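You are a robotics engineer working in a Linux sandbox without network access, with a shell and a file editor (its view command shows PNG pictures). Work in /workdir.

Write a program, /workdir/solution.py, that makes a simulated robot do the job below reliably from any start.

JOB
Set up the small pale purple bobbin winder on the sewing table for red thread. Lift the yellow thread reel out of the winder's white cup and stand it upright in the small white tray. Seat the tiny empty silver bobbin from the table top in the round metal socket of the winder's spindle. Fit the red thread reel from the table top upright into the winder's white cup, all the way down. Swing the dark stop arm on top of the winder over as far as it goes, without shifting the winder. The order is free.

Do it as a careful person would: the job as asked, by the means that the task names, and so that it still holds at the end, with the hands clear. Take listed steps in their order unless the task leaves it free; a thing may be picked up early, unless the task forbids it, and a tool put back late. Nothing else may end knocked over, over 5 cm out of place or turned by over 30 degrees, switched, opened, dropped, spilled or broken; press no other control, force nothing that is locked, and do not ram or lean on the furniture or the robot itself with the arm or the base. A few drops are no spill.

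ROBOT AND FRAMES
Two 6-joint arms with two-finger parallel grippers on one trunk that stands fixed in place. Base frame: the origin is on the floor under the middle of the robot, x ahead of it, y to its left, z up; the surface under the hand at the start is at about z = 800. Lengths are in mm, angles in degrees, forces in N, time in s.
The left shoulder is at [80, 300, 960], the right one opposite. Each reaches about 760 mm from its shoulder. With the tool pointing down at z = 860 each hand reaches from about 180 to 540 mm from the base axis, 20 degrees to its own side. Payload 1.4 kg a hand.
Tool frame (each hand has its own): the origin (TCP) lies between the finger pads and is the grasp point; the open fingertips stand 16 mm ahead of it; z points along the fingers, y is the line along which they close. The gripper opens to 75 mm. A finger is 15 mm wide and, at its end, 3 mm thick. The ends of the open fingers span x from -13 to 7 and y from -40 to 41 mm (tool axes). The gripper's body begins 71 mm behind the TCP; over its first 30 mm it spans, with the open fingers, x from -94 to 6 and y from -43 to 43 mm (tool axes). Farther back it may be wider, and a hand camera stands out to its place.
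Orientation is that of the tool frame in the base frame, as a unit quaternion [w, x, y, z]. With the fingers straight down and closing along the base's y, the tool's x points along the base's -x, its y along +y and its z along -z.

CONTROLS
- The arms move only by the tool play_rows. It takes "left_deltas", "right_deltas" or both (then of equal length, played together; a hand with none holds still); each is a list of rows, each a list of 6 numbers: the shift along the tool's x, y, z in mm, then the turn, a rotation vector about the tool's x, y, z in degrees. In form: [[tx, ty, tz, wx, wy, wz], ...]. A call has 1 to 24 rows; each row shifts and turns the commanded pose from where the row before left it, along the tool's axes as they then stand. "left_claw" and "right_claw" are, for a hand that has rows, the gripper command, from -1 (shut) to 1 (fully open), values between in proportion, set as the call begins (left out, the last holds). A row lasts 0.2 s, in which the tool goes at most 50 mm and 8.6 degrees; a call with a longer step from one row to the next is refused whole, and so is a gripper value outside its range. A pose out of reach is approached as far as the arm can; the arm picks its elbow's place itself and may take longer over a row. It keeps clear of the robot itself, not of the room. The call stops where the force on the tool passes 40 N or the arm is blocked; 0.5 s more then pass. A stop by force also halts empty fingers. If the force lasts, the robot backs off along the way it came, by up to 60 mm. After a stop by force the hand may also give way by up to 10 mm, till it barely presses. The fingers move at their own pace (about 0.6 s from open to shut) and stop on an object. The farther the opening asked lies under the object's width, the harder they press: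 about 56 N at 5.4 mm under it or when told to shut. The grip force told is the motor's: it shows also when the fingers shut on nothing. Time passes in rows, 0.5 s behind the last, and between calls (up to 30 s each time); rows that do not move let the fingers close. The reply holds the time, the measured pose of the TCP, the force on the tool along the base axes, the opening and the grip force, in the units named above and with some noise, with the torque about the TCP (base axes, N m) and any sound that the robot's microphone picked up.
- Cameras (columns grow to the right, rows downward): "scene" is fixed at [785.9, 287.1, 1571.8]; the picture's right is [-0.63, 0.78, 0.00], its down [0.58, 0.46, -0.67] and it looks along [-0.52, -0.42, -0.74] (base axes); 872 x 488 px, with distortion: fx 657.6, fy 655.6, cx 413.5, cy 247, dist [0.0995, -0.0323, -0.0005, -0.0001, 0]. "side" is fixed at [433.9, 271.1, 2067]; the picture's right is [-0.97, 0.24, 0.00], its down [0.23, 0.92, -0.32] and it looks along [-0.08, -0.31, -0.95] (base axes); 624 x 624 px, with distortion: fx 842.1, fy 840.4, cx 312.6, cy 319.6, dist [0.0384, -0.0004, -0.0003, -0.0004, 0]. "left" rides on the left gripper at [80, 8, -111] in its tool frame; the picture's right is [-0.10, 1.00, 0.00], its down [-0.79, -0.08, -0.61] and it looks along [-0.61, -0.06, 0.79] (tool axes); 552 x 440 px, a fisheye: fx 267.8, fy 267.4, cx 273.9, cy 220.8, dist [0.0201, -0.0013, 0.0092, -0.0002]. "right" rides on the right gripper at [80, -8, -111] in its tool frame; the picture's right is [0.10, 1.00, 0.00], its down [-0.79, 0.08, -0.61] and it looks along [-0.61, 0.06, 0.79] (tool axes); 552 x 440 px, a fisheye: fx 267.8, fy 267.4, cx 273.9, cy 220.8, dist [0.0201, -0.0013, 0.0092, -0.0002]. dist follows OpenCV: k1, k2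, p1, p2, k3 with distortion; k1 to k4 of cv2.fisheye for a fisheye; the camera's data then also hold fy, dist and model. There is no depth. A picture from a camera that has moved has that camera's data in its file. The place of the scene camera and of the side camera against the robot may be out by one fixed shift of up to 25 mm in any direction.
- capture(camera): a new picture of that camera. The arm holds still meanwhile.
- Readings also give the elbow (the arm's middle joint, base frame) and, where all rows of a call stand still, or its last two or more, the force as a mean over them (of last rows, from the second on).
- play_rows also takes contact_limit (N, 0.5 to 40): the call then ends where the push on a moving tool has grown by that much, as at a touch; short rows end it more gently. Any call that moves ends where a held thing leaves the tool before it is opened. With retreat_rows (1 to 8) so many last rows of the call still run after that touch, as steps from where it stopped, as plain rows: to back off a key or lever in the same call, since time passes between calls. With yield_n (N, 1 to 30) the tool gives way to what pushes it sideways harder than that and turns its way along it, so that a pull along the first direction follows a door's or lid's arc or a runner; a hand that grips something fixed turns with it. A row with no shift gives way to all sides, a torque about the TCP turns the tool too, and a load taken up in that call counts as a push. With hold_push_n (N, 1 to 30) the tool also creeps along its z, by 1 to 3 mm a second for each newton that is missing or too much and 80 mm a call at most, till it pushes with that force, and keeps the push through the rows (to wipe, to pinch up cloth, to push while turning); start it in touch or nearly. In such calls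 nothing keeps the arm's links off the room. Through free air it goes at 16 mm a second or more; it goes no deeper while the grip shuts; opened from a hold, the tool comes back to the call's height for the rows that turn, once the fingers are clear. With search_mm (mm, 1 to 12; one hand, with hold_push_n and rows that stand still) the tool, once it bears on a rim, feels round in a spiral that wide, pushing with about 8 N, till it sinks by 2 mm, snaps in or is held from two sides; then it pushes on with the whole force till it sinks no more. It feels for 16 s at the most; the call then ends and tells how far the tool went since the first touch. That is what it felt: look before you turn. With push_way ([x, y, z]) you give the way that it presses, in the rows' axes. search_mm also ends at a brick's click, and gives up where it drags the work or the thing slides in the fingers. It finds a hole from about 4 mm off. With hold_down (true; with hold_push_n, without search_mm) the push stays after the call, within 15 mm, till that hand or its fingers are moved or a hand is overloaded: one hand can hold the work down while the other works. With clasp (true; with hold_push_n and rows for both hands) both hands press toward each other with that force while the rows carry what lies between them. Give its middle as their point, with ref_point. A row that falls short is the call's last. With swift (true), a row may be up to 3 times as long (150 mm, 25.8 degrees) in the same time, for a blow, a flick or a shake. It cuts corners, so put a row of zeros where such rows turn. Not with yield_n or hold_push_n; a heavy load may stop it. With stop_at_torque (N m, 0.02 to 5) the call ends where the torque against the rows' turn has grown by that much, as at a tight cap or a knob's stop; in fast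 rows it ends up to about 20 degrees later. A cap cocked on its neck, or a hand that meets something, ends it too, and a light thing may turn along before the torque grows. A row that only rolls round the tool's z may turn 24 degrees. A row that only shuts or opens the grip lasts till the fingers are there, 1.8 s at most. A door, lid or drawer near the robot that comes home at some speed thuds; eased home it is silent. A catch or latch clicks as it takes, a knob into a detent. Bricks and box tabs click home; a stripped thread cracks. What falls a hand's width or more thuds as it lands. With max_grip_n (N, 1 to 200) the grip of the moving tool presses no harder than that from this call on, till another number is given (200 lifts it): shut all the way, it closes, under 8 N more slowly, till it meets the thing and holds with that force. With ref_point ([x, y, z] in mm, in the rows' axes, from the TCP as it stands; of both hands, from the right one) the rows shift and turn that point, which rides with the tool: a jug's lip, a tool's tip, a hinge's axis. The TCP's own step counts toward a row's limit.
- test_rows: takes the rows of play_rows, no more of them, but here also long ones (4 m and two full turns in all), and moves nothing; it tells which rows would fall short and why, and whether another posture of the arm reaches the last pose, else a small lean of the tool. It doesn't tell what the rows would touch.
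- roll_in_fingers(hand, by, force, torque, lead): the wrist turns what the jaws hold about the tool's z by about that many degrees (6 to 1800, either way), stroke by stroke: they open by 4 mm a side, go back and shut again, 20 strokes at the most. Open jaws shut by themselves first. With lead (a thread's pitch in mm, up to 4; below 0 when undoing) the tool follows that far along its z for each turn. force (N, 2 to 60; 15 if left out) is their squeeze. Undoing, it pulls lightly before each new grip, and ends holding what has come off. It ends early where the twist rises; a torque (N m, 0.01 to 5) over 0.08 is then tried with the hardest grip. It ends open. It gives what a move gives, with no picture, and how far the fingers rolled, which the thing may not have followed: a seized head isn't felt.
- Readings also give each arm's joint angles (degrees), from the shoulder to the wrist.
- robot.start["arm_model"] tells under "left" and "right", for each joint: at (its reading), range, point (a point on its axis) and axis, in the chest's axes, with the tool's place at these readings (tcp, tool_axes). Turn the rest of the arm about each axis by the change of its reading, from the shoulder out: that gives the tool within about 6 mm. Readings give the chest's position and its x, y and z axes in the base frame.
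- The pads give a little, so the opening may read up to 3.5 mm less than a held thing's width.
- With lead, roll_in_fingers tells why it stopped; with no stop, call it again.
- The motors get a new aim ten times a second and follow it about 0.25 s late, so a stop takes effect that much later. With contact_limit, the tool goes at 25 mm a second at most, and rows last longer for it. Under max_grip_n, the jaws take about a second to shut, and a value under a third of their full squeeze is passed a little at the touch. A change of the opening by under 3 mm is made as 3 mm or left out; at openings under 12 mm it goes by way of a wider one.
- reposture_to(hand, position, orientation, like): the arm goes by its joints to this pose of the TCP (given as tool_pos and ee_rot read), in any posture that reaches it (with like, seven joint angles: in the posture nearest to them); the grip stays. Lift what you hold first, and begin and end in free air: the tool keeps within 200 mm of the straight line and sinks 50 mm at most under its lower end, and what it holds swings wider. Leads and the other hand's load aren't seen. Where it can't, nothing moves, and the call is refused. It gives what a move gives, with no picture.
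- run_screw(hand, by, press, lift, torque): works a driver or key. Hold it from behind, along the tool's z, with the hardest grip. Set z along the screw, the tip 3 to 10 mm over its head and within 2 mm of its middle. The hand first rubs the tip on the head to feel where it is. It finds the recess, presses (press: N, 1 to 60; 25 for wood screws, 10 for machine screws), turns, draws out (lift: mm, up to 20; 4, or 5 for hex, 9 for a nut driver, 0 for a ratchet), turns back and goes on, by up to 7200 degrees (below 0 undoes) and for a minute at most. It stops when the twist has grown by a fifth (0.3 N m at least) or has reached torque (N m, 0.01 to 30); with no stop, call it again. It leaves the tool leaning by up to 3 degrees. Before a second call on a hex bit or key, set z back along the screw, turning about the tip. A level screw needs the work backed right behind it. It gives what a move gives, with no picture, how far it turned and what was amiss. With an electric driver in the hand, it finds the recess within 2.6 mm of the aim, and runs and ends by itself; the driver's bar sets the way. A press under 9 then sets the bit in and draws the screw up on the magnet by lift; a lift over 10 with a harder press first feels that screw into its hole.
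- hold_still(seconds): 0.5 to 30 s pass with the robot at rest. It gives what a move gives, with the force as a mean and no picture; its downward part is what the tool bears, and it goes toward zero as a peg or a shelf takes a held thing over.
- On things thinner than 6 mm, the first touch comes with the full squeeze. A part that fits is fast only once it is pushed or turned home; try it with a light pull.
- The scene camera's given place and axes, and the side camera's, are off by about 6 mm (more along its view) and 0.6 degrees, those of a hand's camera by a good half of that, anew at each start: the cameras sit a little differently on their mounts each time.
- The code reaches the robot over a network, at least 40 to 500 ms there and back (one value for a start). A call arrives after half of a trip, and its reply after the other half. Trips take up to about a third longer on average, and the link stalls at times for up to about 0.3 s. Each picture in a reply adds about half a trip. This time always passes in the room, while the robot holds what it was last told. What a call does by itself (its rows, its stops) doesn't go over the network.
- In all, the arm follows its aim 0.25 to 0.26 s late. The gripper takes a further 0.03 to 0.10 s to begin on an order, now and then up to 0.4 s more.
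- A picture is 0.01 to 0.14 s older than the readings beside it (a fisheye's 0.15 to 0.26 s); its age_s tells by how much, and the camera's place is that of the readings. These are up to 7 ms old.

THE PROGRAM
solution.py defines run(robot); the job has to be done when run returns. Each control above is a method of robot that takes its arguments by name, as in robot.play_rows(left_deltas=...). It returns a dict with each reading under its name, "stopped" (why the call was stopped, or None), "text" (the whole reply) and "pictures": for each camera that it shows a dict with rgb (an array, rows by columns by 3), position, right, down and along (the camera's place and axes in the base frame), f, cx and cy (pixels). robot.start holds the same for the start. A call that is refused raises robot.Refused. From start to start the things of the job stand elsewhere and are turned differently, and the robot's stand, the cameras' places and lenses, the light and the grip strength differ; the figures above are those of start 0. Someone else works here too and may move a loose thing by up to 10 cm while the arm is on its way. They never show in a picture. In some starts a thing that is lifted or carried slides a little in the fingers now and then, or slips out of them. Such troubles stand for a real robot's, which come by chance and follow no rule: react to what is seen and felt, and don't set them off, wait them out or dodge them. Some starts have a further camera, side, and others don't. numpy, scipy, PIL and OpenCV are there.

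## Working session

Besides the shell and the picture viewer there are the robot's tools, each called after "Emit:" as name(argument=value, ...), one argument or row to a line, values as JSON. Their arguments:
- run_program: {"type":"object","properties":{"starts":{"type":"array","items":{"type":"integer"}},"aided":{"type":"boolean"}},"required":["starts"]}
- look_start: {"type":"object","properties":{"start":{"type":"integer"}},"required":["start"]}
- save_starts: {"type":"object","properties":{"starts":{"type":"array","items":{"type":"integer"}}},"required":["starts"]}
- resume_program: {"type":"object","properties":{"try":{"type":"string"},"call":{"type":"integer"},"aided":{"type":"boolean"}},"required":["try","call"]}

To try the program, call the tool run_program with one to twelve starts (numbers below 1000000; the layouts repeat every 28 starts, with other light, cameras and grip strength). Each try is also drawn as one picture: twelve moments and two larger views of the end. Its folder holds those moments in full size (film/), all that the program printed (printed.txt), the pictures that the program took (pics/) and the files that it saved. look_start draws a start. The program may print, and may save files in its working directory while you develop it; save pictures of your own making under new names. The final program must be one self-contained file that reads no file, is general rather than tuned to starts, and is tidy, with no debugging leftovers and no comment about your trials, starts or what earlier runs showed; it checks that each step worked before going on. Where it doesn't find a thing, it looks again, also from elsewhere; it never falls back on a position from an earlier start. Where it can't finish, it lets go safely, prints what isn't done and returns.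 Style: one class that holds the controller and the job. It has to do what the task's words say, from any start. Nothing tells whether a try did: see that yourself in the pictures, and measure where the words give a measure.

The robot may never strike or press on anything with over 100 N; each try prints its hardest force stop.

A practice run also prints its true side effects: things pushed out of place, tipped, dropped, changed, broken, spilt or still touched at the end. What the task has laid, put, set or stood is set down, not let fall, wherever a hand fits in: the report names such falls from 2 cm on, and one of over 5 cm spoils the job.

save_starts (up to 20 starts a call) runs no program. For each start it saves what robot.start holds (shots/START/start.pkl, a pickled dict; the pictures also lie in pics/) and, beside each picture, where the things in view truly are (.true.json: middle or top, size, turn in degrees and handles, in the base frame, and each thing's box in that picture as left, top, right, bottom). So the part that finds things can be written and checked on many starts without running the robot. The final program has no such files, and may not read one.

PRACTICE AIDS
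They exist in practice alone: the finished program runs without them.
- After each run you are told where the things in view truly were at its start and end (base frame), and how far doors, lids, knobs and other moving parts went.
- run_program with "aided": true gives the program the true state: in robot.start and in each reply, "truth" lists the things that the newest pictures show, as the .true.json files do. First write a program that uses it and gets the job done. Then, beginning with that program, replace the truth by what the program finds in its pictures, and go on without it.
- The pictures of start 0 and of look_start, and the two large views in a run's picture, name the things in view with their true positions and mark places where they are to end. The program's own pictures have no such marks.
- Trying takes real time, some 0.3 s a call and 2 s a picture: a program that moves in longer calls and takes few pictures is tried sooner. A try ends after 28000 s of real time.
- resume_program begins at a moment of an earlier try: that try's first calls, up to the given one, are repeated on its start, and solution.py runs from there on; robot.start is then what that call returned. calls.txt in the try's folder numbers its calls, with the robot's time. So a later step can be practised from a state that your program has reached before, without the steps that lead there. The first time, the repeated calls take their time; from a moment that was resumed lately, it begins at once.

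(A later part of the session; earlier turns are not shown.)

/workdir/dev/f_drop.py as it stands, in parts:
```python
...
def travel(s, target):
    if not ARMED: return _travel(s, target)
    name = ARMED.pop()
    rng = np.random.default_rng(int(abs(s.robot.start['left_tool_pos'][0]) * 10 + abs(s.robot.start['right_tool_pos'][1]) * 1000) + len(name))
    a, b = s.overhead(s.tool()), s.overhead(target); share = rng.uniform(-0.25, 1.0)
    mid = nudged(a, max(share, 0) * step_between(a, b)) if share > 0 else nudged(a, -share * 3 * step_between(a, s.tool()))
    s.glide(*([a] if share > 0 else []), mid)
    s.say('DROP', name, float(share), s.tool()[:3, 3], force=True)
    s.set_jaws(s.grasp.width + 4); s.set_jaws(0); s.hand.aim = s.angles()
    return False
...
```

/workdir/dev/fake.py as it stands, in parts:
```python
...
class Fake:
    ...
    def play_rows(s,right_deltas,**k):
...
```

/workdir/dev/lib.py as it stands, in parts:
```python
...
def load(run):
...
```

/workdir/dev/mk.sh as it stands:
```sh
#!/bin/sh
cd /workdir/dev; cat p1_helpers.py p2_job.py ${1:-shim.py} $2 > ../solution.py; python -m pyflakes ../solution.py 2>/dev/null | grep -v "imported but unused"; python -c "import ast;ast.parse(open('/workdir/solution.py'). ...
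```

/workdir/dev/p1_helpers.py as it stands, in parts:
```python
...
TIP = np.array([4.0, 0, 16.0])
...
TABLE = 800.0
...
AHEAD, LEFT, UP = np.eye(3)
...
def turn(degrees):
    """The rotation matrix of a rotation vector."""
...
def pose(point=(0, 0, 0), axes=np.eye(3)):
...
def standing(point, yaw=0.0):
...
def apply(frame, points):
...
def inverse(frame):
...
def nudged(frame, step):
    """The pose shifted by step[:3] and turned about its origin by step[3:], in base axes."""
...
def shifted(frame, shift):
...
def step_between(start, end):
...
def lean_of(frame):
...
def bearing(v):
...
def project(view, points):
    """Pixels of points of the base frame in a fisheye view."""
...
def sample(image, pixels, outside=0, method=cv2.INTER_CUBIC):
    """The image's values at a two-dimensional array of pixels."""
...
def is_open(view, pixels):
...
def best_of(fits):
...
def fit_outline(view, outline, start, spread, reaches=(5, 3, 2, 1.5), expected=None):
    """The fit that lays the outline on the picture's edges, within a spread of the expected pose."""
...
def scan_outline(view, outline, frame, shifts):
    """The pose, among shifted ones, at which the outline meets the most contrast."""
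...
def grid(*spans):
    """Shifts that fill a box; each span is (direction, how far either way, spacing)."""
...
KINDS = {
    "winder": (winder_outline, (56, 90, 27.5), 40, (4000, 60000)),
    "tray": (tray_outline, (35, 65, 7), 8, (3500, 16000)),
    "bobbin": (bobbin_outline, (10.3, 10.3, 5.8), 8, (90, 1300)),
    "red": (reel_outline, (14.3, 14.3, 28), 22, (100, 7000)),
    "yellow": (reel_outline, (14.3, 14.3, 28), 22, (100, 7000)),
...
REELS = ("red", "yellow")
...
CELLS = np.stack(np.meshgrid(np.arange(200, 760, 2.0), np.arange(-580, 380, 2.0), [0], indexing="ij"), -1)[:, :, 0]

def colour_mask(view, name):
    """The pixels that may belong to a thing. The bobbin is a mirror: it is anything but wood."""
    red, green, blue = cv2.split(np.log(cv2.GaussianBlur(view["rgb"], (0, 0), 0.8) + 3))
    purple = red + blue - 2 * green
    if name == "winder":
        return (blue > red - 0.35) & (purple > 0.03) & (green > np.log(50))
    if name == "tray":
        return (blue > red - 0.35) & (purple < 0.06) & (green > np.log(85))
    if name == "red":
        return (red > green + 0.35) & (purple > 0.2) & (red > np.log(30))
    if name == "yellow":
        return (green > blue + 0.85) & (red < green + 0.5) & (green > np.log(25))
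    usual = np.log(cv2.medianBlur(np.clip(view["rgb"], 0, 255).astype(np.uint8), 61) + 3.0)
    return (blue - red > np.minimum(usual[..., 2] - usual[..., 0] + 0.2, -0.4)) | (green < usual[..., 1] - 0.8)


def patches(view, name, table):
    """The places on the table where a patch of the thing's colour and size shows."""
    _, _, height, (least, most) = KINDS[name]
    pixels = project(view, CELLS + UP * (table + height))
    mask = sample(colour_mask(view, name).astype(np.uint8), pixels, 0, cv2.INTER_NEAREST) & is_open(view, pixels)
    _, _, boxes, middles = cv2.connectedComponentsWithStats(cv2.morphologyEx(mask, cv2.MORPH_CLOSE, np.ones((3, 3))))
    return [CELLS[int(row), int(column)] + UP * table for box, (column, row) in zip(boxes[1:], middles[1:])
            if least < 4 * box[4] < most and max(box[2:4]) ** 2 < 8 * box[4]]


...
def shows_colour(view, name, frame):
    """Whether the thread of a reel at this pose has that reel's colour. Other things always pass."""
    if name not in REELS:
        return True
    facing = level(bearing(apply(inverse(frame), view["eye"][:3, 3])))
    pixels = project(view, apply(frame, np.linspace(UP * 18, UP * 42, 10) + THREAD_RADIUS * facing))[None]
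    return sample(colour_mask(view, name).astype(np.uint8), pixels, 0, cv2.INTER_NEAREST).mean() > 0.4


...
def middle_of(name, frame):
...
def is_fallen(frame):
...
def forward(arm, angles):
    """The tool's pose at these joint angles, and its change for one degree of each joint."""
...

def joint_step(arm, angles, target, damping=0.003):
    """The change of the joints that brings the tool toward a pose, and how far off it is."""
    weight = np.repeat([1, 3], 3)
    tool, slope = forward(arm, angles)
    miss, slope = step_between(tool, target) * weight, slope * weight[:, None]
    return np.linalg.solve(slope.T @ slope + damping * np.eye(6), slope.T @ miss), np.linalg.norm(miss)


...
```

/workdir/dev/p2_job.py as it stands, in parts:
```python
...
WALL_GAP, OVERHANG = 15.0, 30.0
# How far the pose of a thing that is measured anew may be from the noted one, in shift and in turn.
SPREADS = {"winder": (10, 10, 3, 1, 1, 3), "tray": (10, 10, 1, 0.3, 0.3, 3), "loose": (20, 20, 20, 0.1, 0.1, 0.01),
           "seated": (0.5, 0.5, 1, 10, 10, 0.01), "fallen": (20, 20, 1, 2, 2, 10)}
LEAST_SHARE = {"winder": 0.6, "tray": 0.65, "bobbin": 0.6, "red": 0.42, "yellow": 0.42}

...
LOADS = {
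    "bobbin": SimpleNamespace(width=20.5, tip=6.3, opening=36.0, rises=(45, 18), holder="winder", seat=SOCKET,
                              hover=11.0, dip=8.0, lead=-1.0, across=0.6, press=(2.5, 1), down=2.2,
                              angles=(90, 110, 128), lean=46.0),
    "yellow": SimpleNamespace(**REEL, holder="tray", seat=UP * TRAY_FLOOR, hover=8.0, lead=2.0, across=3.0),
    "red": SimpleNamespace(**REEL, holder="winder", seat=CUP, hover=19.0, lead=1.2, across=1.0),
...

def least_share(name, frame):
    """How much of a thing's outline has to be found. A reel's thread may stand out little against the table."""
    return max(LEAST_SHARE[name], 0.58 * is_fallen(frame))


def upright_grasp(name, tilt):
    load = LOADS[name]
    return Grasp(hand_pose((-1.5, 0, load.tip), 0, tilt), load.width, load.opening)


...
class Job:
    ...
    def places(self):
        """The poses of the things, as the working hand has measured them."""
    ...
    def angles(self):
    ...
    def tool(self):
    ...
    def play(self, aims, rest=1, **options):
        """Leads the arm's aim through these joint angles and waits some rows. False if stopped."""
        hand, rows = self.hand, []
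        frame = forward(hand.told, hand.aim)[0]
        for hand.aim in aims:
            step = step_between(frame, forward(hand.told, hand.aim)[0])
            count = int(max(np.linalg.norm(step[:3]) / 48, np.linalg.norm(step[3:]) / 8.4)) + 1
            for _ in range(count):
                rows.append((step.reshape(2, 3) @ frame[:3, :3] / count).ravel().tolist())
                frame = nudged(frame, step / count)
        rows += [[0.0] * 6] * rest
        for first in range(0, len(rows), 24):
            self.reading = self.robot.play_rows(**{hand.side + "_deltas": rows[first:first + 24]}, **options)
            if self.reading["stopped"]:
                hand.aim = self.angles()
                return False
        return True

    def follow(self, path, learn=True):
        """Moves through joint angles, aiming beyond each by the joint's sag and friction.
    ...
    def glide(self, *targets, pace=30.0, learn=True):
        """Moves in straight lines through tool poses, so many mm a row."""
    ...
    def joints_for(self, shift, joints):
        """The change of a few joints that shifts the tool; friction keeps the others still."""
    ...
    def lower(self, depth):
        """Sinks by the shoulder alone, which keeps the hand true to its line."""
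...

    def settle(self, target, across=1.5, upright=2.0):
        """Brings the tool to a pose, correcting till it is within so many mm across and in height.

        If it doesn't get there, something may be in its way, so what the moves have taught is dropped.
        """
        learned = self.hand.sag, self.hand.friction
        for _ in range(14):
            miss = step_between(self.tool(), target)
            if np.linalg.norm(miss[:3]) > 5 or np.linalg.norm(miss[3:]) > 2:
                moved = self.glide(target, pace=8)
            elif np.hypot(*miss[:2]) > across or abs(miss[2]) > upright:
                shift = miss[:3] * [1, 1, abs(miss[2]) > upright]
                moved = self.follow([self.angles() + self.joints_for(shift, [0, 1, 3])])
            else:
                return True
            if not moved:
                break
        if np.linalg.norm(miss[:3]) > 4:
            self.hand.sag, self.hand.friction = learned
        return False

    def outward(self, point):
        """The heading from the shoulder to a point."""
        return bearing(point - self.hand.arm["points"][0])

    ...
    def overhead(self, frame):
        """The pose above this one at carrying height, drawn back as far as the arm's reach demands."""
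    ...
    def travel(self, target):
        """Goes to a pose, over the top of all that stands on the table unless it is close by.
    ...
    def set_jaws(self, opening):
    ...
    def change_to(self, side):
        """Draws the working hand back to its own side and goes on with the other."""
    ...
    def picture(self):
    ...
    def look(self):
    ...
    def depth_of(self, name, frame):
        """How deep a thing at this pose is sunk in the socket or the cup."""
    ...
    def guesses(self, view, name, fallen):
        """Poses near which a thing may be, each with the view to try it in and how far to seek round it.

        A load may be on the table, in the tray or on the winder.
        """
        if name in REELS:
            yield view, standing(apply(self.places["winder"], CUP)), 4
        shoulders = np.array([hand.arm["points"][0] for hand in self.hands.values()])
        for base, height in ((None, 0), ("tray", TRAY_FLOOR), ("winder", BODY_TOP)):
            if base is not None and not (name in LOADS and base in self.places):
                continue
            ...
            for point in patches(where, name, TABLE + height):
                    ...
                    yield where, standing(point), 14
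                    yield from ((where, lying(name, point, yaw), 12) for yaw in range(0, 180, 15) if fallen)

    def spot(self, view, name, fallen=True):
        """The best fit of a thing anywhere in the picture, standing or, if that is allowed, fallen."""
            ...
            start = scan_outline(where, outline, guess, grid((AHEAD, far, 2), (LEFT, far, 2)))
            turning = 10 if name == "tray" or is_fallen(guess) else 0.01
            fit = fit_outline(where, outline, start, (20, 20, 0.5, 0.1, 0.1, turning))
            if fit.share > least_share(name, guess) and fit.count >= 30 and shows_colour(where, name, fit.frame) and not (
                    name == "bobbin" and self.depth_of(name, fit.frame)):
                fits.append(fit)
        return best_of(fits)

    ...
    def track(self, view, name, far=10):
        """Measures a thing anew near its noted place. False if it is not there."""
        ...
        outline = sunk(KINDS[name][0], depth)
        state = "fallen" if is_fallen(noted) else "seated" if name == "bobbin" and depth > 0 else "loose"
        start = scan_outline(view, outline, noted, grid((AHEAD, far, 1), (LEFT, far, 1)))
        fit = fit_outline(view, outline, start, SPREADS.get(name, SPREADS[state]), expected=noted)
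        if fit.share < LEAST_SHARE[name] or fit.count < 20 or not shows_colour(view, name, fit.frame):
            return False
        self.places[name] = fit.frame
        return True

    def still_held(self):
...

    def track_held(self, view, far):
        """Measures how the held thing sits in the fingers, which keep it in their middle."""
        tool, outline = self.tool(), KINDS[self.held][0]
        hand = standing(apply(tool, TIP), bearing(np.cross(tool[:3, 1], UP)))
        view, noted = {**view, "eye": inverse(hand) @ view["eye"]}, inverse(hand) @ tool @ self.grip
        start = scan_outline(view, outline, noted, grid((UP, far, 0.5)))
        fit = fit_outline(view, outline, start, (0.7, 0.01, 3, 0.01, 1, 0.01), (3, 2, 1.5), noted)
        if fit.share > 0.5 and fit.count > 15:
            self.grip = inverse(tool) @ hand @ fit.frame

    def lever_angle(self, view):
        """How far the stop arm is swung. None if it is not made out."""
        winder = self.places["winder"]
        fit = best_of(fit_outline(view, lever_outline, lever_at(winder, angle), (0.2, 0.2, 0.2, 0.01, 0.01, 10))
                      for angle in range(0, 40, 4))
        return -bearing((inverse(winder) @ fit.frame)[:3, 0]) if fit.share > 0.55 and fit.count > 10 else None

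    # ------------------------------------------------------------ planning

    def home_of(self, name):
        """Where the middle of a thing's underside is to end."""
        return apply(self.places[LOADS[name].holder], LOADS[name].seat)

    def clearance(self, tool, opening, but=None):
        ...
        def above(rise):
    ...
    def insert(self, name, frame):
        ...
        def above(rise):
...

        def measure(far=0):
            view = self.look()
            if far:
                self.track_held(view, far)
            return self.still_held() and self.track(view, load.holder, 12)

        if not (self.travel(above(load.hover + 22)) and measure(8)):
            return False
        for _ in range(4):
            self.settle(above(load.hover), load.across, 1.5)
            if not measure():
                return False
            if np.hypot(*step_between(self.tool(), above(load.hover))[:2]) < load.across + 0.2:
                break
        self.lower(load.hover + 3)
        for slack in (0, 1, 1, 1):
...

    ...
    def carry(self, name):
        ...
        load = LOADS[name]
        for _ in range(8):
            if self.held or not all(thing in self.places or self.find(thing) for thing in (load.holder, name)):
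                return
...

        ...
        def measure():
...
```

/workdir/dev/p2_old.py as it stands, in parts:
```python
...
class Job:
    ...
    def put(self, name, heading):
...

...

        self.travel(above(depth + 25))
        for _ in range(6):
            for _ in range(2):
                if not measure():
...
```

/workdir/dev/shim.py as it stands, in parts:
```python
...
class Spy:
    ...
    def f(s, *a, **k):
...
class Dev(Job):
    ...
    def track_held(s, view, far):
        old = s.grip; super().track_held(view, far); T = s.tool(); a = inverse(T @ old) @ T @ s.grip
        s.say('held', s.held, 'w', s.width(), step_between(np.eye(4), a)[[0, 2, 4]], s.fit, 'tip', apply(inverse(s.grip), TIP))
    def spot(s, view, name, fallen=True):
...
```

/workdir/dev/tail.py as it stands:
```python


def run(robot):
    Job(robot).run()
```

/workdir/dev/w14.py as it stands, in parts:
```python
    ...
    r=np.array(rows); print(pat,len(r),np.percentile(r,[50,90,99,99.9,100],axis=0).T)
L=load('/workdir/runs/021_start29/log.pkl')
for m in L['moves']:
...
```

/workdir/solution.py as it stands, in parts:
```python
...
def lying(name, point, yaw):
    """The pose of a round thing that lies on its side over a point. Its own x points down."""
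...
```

View /workdir/dev/m.png

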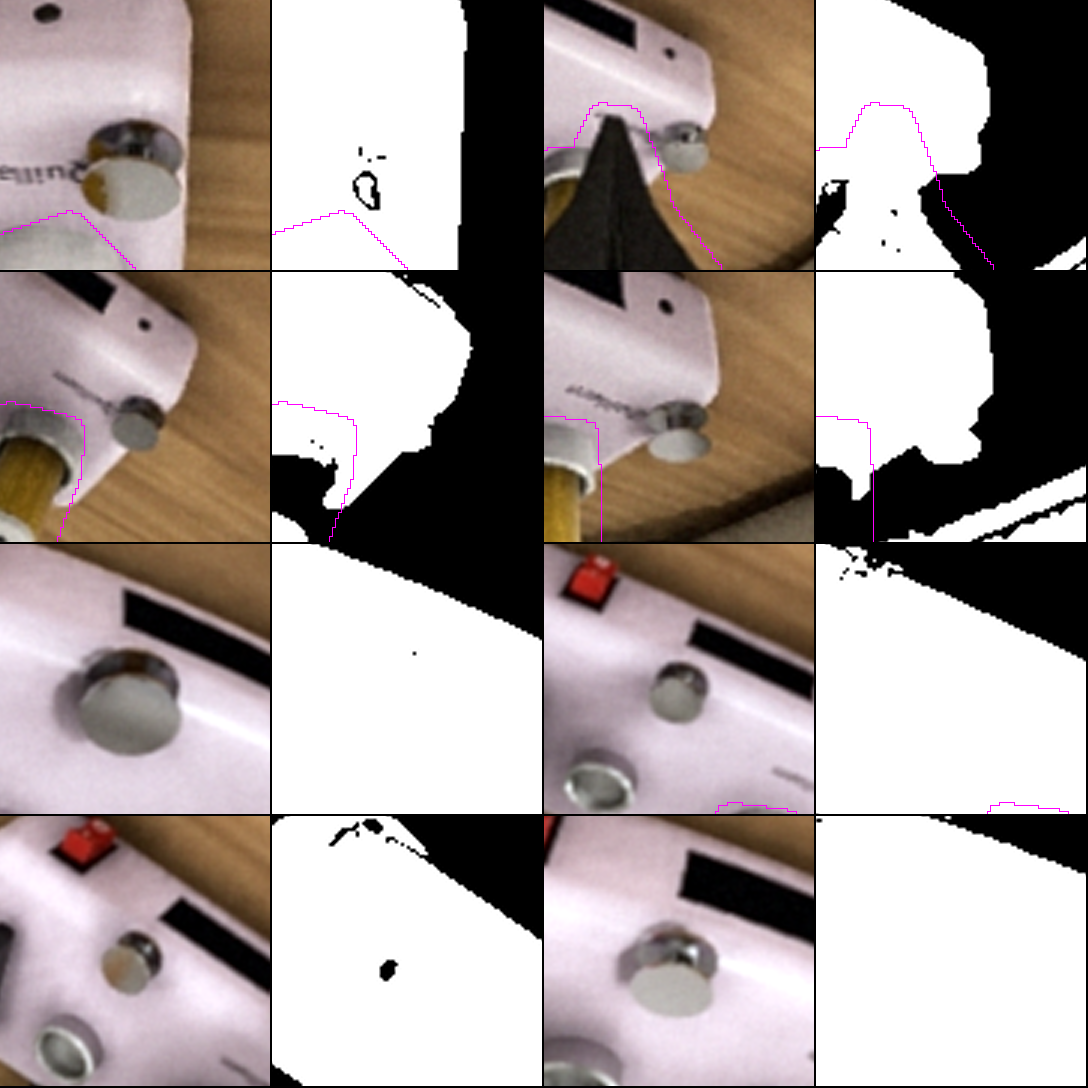

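```bash
cd /workdir/dev; python - <<'E'
from lib import *
L=load('/workdir/runs/021_start29/log.pkl')
m=[m for m in L['moves'] if m['n']==433][0]
print(m['path'].round()[::2])
open('x5.py','w').write('''

np.set_printoptions(precision=0, suppress=True, linewidth=200)
PATH = np.array(%r); Q0 = np.array(%r)
def rows_of(j, q0, path):
    frame, rows = forward(j.hand.told, q0)[0], []
    for q in path:
        step = step_between(frame, forward(j.hand.told, q)[0])
        rows.append((step.reshape(2, 3) @ frame[:3, :3]).ravel().tolist()); frame = nudged(frame, step)
    return rows
def run(robot):
    j = Job(robot); j.change_to('right')
    j.glide(j.overhead(j.tool()), forward(j.hand.told, Q0)[0])
    print(j.angles())
    r = robot.test_rows(right_deltas=rows_of(j, j.hand.aim, PATH)); print({k: v for k, v in r.items() if k != 'pictures'})
    r = robot.test_rows(right_deltas=rows_of(j, j.hand.aim, PATH[:3])); print({k: v for k, v in r.items() if k != 'pictures'})
''' % (m['path'].round(1).tolist(), m['q0'].round(1).tolist()))
E
./mk.sh x5.py
```

```text
[[ 30.   8. 108.  29.  91.   1.]
 [ 34.  17.  93.  43.  91.   1.]
 [ 38.  29.  75.  57.  91.   1.]
 [ 39.  38.  60.  69.  90.   5.]
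 [ 38.  42.  52.  75.  88.  13.]
 [ 37.  47.  45.  81.  86.  22.]
 [ 30.  49.  53.  82.  61.  88.]
 [ 30.  45.  60.  77.  58.  97.]
 [ 30.  42.  68.  71.  55. 108.]
 [ 30.  41.  75.  63.  54. 113.]
 [ 30.  45.  81.  54.  54. 113.]]
```

Emit:
run_program(
  starts=[29],
  aided=true,
)

```text
start 29: the program ran to its end; ended at 7 s after 4 calls; force stops 0; side effects: none; picture: runs/022_start29/film.png
truly, at the start (base frame, mm): thread reel middle [590.0, -35.0, 883.0], turned 90.0 degrees; bobbin tray top [420.0, -110.0, 803.0], turned 90.0 degrees; empty bobbin middle [562.0, 32.0, 806.0], turned -93.0 degrees; winder spindle top [590.0, -110.0, 858.0], turned -90.0 degrees; thread reel middle [580.0, -342.0, 828.0], turned 19.0 degrees; winder reel cup top [590.0, -35.0, 855.0], turned -90.0 degrees; bobbin winder stop arm middle [580.0, -153.0, 867.0], turned to 0.0 degrees (shut 0.0, open 25.0); sewing machine power switch middle [535.0, 190.0, 832.0], turned to -0.0 degrees (shut 0.0, open 24.0); wound bobbin middle [575.0, 350.0, 866.0], turned 90.0 degrees; bobbin winder power switch middle [520.0, -145.0, 829.0], turned to -0.0 degrees (shut 0.0, open 24.0); bobbin tray middle [420.0, -110.0, 807.0], turned 90.0 degrees; sewing machine stitch dial middle [590.0, 210.0, 940.0], turned to -60.0 degrees (shut -60.0, open 60.0); sewing machine middle [642.0, 378.0, 953.0], turned -90.0 degrees; sewing machine speed dial middle [590.0, 205.0, 1040.0], turned to -60.0 degrees (shut -60.0, open 60.0); bobbin winder spindle middle [590.0, -110.0, 858.0], turned to -0.0 degrees (shut 0.0, open 360.0); sewing machine start key middle [598.0, 480.0, 975.0], slid to -0.0 (shut 0.0, open 3.0)
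truly, at the end (base frame, mm): thread reel middle [590.0, -35.0, 883.0], turned 90.0 degrees; bobbin tray top [420.0, -110.0, 803.0], turned 90.0 degrees; empty bobbin middle [562.0, 32.0, 806.0], turned -93.0 degrees; winder spindle top [590.0, -110.0, 858.0], turned -90.0 degrees; thread reel middle [580.0, -342.0, 828.0], turned 19.0 degrees; winder reel cup top [590.0, -35.0, 855.0], turned -90.0 degrees; bobbin winder stop arm middle [580.0, -153.0, 867.0], turned to 0.0 degrees (shut 0.0, open 25.0); bobbin tray middle [420.0, -110.0, 807.0], turned 90.0 degrees; bobbin winder power switch middle [520.0, -145.0, 829.0], turned to -0.0 degrees (shut 0.0, open 24.0); bobbin winder spindle middle [590.0, -110.0, 858.0], turned to -0.0 degrees (shut 0.0, open 360.0); bobbin winder middle [580.0, -90.0, 834.0], turned -90.0 degrees; sewing machine start key middle [598.0, 480.0, 975.0], slid to -0.0 (shut 0.0, open 3.0); sewing machine power switch middle [535.0, 190.0, 832.0], turned to -0.0 degrees (shut 0.0, open 24.0); sewing machine handwheel middle [650.0, 135.0, 1030.0], turned to 0.0 degrees (shut 0.0, open 360.0); sewing machine stitch dial middle [590.0, 210.0, 940.0], turned to -60.0 degrees (shut -60.0, open 60.0); sewing machine speed dial middle [590.0, 205.0, 1040.0], turned to -60.0 degrees (shut -60.0, open 60.0)
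truly, parts that move: bobbin winder stop arm turns from 0 (shut) to 25 (open) degrees: 0 at the start, 0 to 0 on the way, 0 at the end; sewing machine power switch turns from 0 (shut) to 24 (open) degrees: -0 at the start, -0 to -0 on the way, -0 at the end; bobbin winder power switch turns from 0 (shut) to 24 (open) degrees: -0 at the start, -0 to -0 on the way, -0 at the end; sewing machine stitch dial turns from -60 (shut) to 60 (open) degrees: -60 at the start, -60 to -60 on the way, -60 at the end; sewing machine speed dial turns from -60 (shut) to 60 (open) degrees: -60 at the start, -60 to -60 on the way, -60 at the end; bobbin winder spindle turns from 0 (shut) to 360 (open) degrees: -0 at the start, -0 to -0 on the way, -0 at the end; sewing machine start key slides from 0 (shut) to 3 (open) mm: -0 at the start, -0 to -0 on the way, -0 at the end; sewing machine needle bar slides from 0 (shut) to 18 (open) mm: -0 at the start, -0 to -0 on the way, -0 at the end
 911.0]}, {'name': 'bobbin tray', 'top': [420.0, -110.0, 803.0], 'size': [114.0, 54.0], 'yaw': 90.0}, {'name': 'empty bobbin', 'centre': [562.0, 32.0, 806.0], 'size': [21.0, 20.0, 12.0], 'yaw': -93.0, 'tilt': 0, 'foot_top_z': [800.0, 811.0]}, {'name': 'winder spindle', 'top': [590.0, -110.0, 858.0], 'size': [24.0, 24.0], 'yaw': -90.0}, {'name': 'thread reel', 'centre': [580.0, -342.0, 828.0], 'size': [27.0, 27.0, 56.0], 'yaw': 19.0, 'tilt': 0, 'foot_top_z': [800.0, 856.0]}, {'name': 'winder reel cup', 'top': [590.0, -35.0, 855.0], 'size': [34.0, 34.0], 'yaw': -90.0}, {'name': 'bobbin winder stop arm', 'centre': [580.0, -153.0, 867.0], 'handles': [[560.0, -153.0, 870.0]], 'moves': 'turns', 'axis': [0.0, 0.0, -1.0], 'pivot': [608.0, -153.0, 860.0], 'now': 0.0, 'shut_open': [0.0, 25.0]}, {'name': 'bobbin tray',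 'centre': [420.0, -110.0, 807.0], 'size': [130.0, 70.0, 14.0], 'yaw': 90.0, 'tilt': 0, 'foot_top_z': [800.0, 814.0]}, {'name': 'bobbin winder power switch', 'centre': [520.0, -145.0, 829.0], 'handles': [[516.0, -145.0, 829.0]], 'moves': 'turns', 'axis': [0.0, 1.0, 0.0], 'pivot': [523.0, -145.0, 830.0], 'now': -0.0, 'shut_open': [0.0, 24.0]}, {'name': 'bobbin winder spindle', 'centre': [590.0, -110.0, 858.0], 'moves': 'turns', 'axis': [0.0, 0.0, 1.0], 'pivot': [590.0, -110.0, 856.0], 'now': -0.0, 'shut_open': [0.0, 360.0]}, {'name': 'bobbin winder', 'centre': [580.0, -90.0, 834.0], 'size': [180.0, 110.0, 69.0], 'yaw': -90.0, 'tilt': 0, 'foot_top_z': [800.0, 869.0]}, {'name': 'sewing machine start key', 'centre': [598.0, 480.0, 975.0], 'handles': [[595.0, 480.0, 975.0]], 'moves': 'slides', 'axis': [1.0, 0.0, 0.0], 'now': -0.0, 'shut_open': [0.0, 3.0]}, {'name': 'wound bobbin', 'centre': [575.0, 350.0, 866.0], 'size': [21.0, 20.0, 12.0], 'yaw': 90.0, 'tilt': 0, 'foot_top_z': [860.0, 871.0]}, {'name': 'sewing machine power switch', 'centre': [535.0, 190.0, 832.0], 'handles': [[531.0, 190.0, 832.0]], 'moves': 'turns', 'axis': [0.0, 1.0, 0.0], 'pivot': [538.0, 190.0, 833.0], 'now': -0.0, 'shut_open': [0.0, 24.0]}, {'name': 'sewing machine handwheel', 'centre': [650.0, 135.0, 1030.0], 'handles': [[650.0, 135.0, 1030.0]], 'moves': 'turns', 'axis': [0.0, -1.0, 0.0], 'pivot': [650.0, 150.0, 1030.0], 'now': 0.0, 'shut_open': [0.0, 360.0]}, {'name': 'sewing machine stitch dial', 'centre': [590.0, 210.0, 940.0], 'handles': [[588.0, 210.0, 940.0]], 'moves': 'turns', 'axis': [1.0, 0.0, 0.0], 'pivot': [600.0, 210.0, 940.0], 'now': -60.0, 'shut_open': [-60.0, 60.0]}]}
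```

```bash
cd /workdir; cut -c1-700 runs/022_start29/printed.txt | head -5; grep -h -o -i -E ".{80}short.{160}" runs/00*/printed.txt | head -4
```

```text
[ 30.   8. 108.  29.  91.   1.]
{'stopped': None, 'text': 'right hand would fall short: row 13 (row 13: joint 4 at its end (1 is at the shoulder); short by 32.0 mm and 64.0 degrees; another posture of the arm reaches the last pose)', 'right hand would fall short': 'row 13 (row 13: joint 4 at its end (1 is at the shoulder); short by 32.0 mm and 64.0 degrees; another posture of the arm reaches the last pose)', 'truth': [{'name': 'thread reel', 'centre': [590.0, -35.0, 883.0], 'size': [27.0, 27.0, 56.0], 'yaw': 90.0, 'tilt': 0, 'foot_top_z': [855.0, 911.0]}, {'name': 'bobbin tray', 'top': [420.0, -110.0, 803.0], 'size': [114.0, 54.0], 'yaw': 90.0}, {'name': 'empty bobbin', 'centre': [562.0, 32.0, 806.0], 'size': [21.0, 20.0, 
{'stopped': None, 'text': 'every row is in reach', 'every row is in reach': '', 'truth': [{'name': 'thread reel', 'centre': [590.0, -35.0, 883.0], 'size': [27.0, 27.0, 56.0], 'yaw': 90.0, 'tilt': 0, 'foot_top_z': [855.0, 911.0]}, {'name': 'bobbin tray', 'top': [420.0, -110.0, 803.0], 'size': [114.0, 54.0], 'yaw': 90.0}, {'name': 'empty bobbin', 'centre': [562.0, 32.0, 806.0], 'size': [21.0, 20.0, 12.0], 'yaw': -93.0, 'tilt': 0, 'foot_top_z': [800.0, 811.0]}, {'name': 'winder spindle', 'top': [590.0, -110.0, 858.0], 'size': [24.0, 24.0], 'yaw': -90.0}, {'name': 'thread reel', 'centre': [580.0, -342.0, 828.0], 'size': [27.0, 27.0, 56.0], 'yaw': 19.0, 'tilt': 0, 'foot_top_z': [800.0, 856.0]}, {
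```

```bash
cd /workdir/dev; python - <<'E'
def sub(p,a,b,new):
    i=p.index(a); k=p.index(b,i); return p[:i]+new+p[k:]
def rep(p,a,b):
    assert p.count(a)==1,(p.count(a),a); return p.replace(a,b)
p=open('p1_helpers.py').read()
p=sub(p,'def colour_mask(view','    red, green, blue = cv2.split(np.log(cv2.Gauss','''def colour_mask(view, name, on_wood=True):
    """The pixels that may belong to a thing. The bobbin is a mirror: on wood it is anything else, elsewhere dark."""
''')
p=rep(p,'''    return (blue - red > np.minimum(usual''','''    if not on_wood:
        return green < usual[..., 1] - 0.3
    return (blue - red > np.minimum(usual''')
p=sub(p,'def patches(view','    _, _, boxes, middles','''def patches(view, name, floor):
    """The places on a level where a patch of the thing's colour and size shows."""
    _, _, height, (least, most) = KINDS[name]
    pixels, colour = project(view, CELLS + UP * (floor + height)), colour_mask(view, name, floor == TABLE)
    mask = sample(colour.astype(np.uint8), pixels, 0, cv2.INTER_NEAREST) & is_open(view, pixels)
''')
p=rep(p,"int(column)] + UP * table for","int(column)] + UP * floor for")
p=rep(p,'''def joint_step(arm''','''def rows_between(arm, start, end):
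    """The fewest rows that lead the joints evenly from one set of angles to another."""
    for count in itertools.count(1):
        frames = [forward(arm, angles)[0] for angles in np.linspace(start, end, count + 1)]
        rows = np.array([step_between(a, b).reshape(2, 3) @ a[:3, :3] for a, b in zip(frames, frames[1:])])
        if (np.linalg.norm(rows, axis=2) < (48, 8.4)).all():
            return rows.reshape(-1, 6).tolist()


def joint_step(arm''')
open('p1_helpers.py','w').write(p)

p=open('p2_job.py').read()
p=sub(p,"        frame = forward(hand.told, hand.aim)[0]\n","        rows += [[0.0] * 6] * rest",'''        for aim in aims:
            rows += rows_between(hand.told, hand.aim, aim)
            hand.aim = aim
''')
p=sub(p,"    def settle(self","    def outward(self",'''    def is_near(self, target, distance):
        return np.linalg.norm(step_between(self.tool(), target)[:3]) < distance

    def settle(self, target, across=1.5, upright=2.0):
        """Brings the tool to a pose, correcting till it is within so many mm across and in height.

        Where it stays far off, something is in its way: it gives up, and drops what the moves have taught.
        """
        learned, far_moves = (self.hand.sag, self.hand.friction), 0
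        for _ in range(14):
            miss = step_between(self.tool(), target)
            if np.linalg.norm(miss[:3]) > 5 or np.linalg.norm(miss[3:]) > 2:
                far_moves += 1
                moved = far_moves < 6 and self.glide(target, pace=8) and self.is_near(target, 15)
            elif np.hypot(*miss[:2]) > across or abs(miss[2]) > upright:
                shift = miss[:3] * [1, 1, abs(miss[2]) > upright]
                moved = self.follow([self.angles() + self.joints_for(shift, [0, 1, 3])])
            else:
                return True
            if not moved:
                self.hand.sag, self.hand.friction = learned
                break
        return False

''')
p=rep(p,'''            turning = 10 if name == "tray" or is_fallen(guess) else 0.01
            fit = fit_outline(where, outline, start, (20, 20, 0.5, 0.1, 0.1, turning))
            if fit.share > least_share(name, guess) and fit.count >= 30 and shows_colour(where, name, fit.frame) and not (
                    name == "bobbin" and self.depth_of(name, fit.frame)):
                fits.append(fit)
''','''            upright = 20, 20, 0.5, 0.1, 0.1, 10 if name == "tray" else 0.01
            fit = fit_outline(where, outline, start, SPREADS["fallen"] if is_fallen(guess) else upright)
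            if fit.count >= 30 and is_convincing(where, name, fit) and not (
                    name == "bobbin" and self.depth_of(name, fit.frame)):
                fits.append(fit)
''')
p=sub(p,"def least_share(","def upright_grasp",'''def is_convincing(view, name, fit):
    """Whether a fit shows the thing. A standing reel is known by its colour as well as by its outline."""
    if fit.count < 20:
        return False
    if is_fallen(fit.frame):
        return fit.share > 0.58
    return fit.share > LEAST_SHARE[name] and (name not in REELS or shows_colour(view, name, fit.frame))


''')
p=rep(p,'''        if fit.share < LEAST_SHARE[name] or fit.count < 20 or not shows_colour(view, name, fit.frame):
            return False
''','''        if not is_convincing(view, name, fit):
            return False
''')
p=rep(p,'"fallen": (20, 20, 1, 2, 2, 10)','"fallen": (20, 20, 2, 6, 6, 10)')
p=sub(p,"    def track_held(self","    def lever_angle",'''    def track_held(self, view, far):
        """Measures how the held thing sits in the fingers, which keep it in their middle. False if it is not made out.

        It is taken to have slid far or tipped only where that fits much better.
        """
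        tool, outline = self.tool(), KINDS[self.held][0]
        hand = standing(apply(tool, TIP), bearing(np.cross(tool[:3, 1], UP)))
        view, noted = {**view, "eye": inverse(hand) @ view["eye"]}, inverse(hand) @ tool @ self.grip

        def fit_near(frame, spread):
            start = scan_outline(view, outline, frame, grid((UP, far, 0.5)))
            return fit_outline(view, outline, start, spread, (3, 2, 1.5), frame)

        fit = fit_near(noted, (0.7, 0.01, 3, 0.01, 1, 0.01))
        if fit.share < 0.6:
            slid = best_of(fit_near(pose(axes=turn(LEFT * tip)) @ shifted(noted, -UP * drop), (3, 0.01, 3, 0.01, 5, 0.01))
                           for drop in np.arange(0, LOADS[self.held].tip, 6) for tip in (0, 12, -12))
            fit = slid if slid.share > fit.share + 0.2 and slid.count > fit.count else fit
        if fit.share > 0.5 and fit.count > 15:
            self.grip = inverse(tool) @ hand @ fit.frame
        return fit.share > 0.3

''')
p=sub(p,"        def measure(far=0):","        self.lower(load.hover + 3)",'''        def measure(far=0):
            view = self.look()
            return self.still_held() and (not far or self.track_held(view, far)) and self.track(view, load.holder, 12)

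        if not (self.travel(above(load.hover + 22)) and measure(8)):
            return False
        for _ in range(4):
            self.settle(above(load.hover), load.across, 1.5)
            if not (self.is_near(above(load.hover), 5) and measure()):
                return False
            if np.hypot(*step_between(self.tool(), above(load.hover))[:2]) < load.across + 0.2:
                break
''')
p=rep(p,"        for _ in range(8):\n            if self.held","        for _ in range(6):\n            if self.held")
open('p2_job.py','w').write(p)
p=open('p1_helpers.py').read()
p=rep(p,'''has that reel's colour. Other things always pass."""
    if name not in REELS:
        return True
''','''has that reel's colour."""
''')
open('p1_helpers.py','w').write(p)
s=open('shim.py').read()
s=rep(s,"old = s.grip; super().track_held(view, far); T","old = s.grip; ok = super().track_held(view, far); T")
s=rep(s,"'tip', apply(inverse(s.grip), TIP))","'tip', apply(inverse(s.grip), TIP), ok); return ok")
open('shim.py','w').write(s)
E
cat > w15.py <<'E'
from lib import *
import time
class R: start=pickle.load(open('/workdir/shots/0/start.pkl','rb'))
def job(L,l):
    j=Job(R); j.hand=j.hands['right']; j.hand.arm=L['hands']['right']['arm']; j.hand.mount=L['hands']['right']['mount']; j.places.update(l['places']); j.room,j.wall,j.bare=L['room'],L['wall'],L['bare']; return j
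if __name__=='__main__':
  for run,nm,rng in (('021_start29','bobbin',range(11,18)),('021_start36','bobbin',range(14,21)),('021_start35','yellow',range(26,35)),('021_start36','yellow',range(54,63))):
    L=load(f'/workdir/runs/{run}/log.pkl'); print(run,nm)
    for i in rng:
        V,T,l=view(L,i); j=job(L,l); j.places.pop(nm,None); t=time.time(); f=j.spot(V,nm)
        print('  ',i,*([middle_of(nm,f.frame).round(),round(lean_of(f.frame)),round(f.share,2),f.count,round(f.distance)] if f.count else ['-']),round(time.time()-t,1))
E
OMP_NUM_THREADS=1 python w15.py
```

```text
021_start29 bobbin
   11 [544.  -7. 865.] 93 0.75 43 179 0.6
   12 [ 583. -114.  860.] 0 0.66 43 432 0.5
   13 [543.  -8. 860.] 0 0.9 55 389 0.4
   14 [ 591. -106.  864.] 88 0.67 38 339 0.3
   15 [545.  -5. 860.] 0 1.0 57 340 0.7
   16 [548.  -5. 861.] 0 0.89 58 278 0.6
   17 [ 579. -103.  864.] 99 0.66 39 418 0.2
021_start36 bobbin
   14 [ 590. -160.  864.] 91 0.6 34 203 0.3
   15 [ 562. -203.  865.] 89 0.75 50 384 0.6
   16 [ 529. -148.  860.] 0 0.89 51 327 0.2
   17 [ 388. -110.  814.] 95 0.69 46 286 0.3
   18 [ 530. -147.  860.] 0 0.98 56 325 0.8
   19 [ 532. -148.  861.] 0 0.88 52 209 0.4
   20 [ 528. -147.  860.] 0 0.83 52 379 0.5
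021_start35 yellow
   26 - 0.0
   27 [432. -79. 809.] 103 0.71 30 362 0.2
   28 [421. -88. 822.] 76 0.88 45 334 0.2
   29 - 0.2
   30 [427. -84. 809.] 105 0.66 37 288 0.2
   31 - 0.2
   32 [424. -85. 812.] 98 0.76 38 285 0.2
   33 - 0.2
   34 - 0.1
021_start36 yellow
   54 - 0.1
   55 [ 413. -138.  817.] 97 0.73 54 331 0.2
   56 [ 413. -136.  816.] 96 0.74 55 218 0.2
   57 [ 411. -139.  819.] 95 0.85 63 298 0.2
   58 [ 413. -136.  816.] 97 0.76 56 214 0.2
   59 [ 411. -138.  817.] 102 0.97 72 275 0.2
   60 [ 414. -138.  816.] 96 0.8 59 212 0.2
   61 [ 412. -138.  815.] 98 0.98 39 286 0.1
   62 [ 414. -137.  816.] 97 0.81 60 212 0.2
```

```bash
cd /workdir/dev; python - <<'E'
def sub(p,a,b,new):
    i=p.index(a); k=p.index(b,i); return p[:i]+new+p[k:]
def rep(p,a,b):
    assert p.count(a)==1,(p.count(a),a); return p.replace(a,b)
p=open('p2_job.py').read()
p=sub(p,"# How far the pose of a thing that is measured anew","LEAST_SHARE = ",'''# The share of a standing thing's outline that has to lie on edges in the picture.
''')
p=rep(p,'''def is_convincing(''','''def spread_of(name, frame, depth=0.0):
    """How far a thing that is measured anew may be from its noted pose, in shift and in turn."""
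    if name not in LOADS:
        return (10, 10, 3, 1, 1, 3) if name == "winder" else (10, 10, 1, 0.3, 0.3, 3)
    if is_fallen(frame):
        return (20, 20, 2, 6, 6, 10) if name in REELS else (20, 20, 1, 1, 1, 10)
    return (0.5, 0.5, 1, 10, 10, 0.01) if name == "bobbin" and depth else (20, 20, 20, 0.1, 0.1, 0.01)


def is_convincing(''')
p=rep(p,'''        state = "fallen" if is_fallen(noted) else "seated" if name == "bobbin" and depth > 0 else "loose"
''','')
p=rep(p,"SPREADS.get(name, SPREADS[state])","spread_of(name, noted, depth)")
p=rep(p,'SPREADS["fallen"] if is_fallen(guess)','spread_of(name, guess) if is_fallen(guess)')
p=rep(p,'''                    yield from ((where, lying(name, point, yaw), 12) for yaw in range(0, 180, 15) if fallen)
''','''                if fallen and name in LOADS and (name, base) != ("bobbin", "winder"):
                    yield from ((where, lying(name, point, yaw), 12) for yaw in range(0, 180, 15))
''')
open('p2_job.py','w').write(p)
s=open('f_drop.py').read()
s=s.replace("    s.set_jaws(s.grasp.width + 4); s.set_jaws(0)","    s.set_jaws(s.grasp.width + 4); s.set_jaws(0)")
open('f_drop.py','w').write(s)
open('f_short.py','w').write('''

_run = Dev.run
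def run2(s):
    r = s.robot.play_rows(left_deltas=[[0, 0, 0, 0, 0, 20]] * 7)
    print([k for k in r if not k.startswith(('left_', 'right_'))], r['stopped'], [l for l in r['text'].split('\\n') if 'short' in l])
    r = s.robot.play_rows(left_deltas=[[0, 0, 0, 0, 0, -20]] * 6 + [[0] * 6] * 3); s.reading = r; s.hand.aim = s.angles(); print(s.hand.aim)
    _run(s)
Dev.run = run2
''')
E
cat f_drop.py f_short.py > f_tmp.py; ./mk.sh tail.py; python chk.py ../solution.py; ./mk.sh shim.py f_tmp.py
```

```text
unused top {'run'}
unused local adjust_camera {'eye'}
unused methods {'__init__'}
unknown self attrs set()
long [1017]
```

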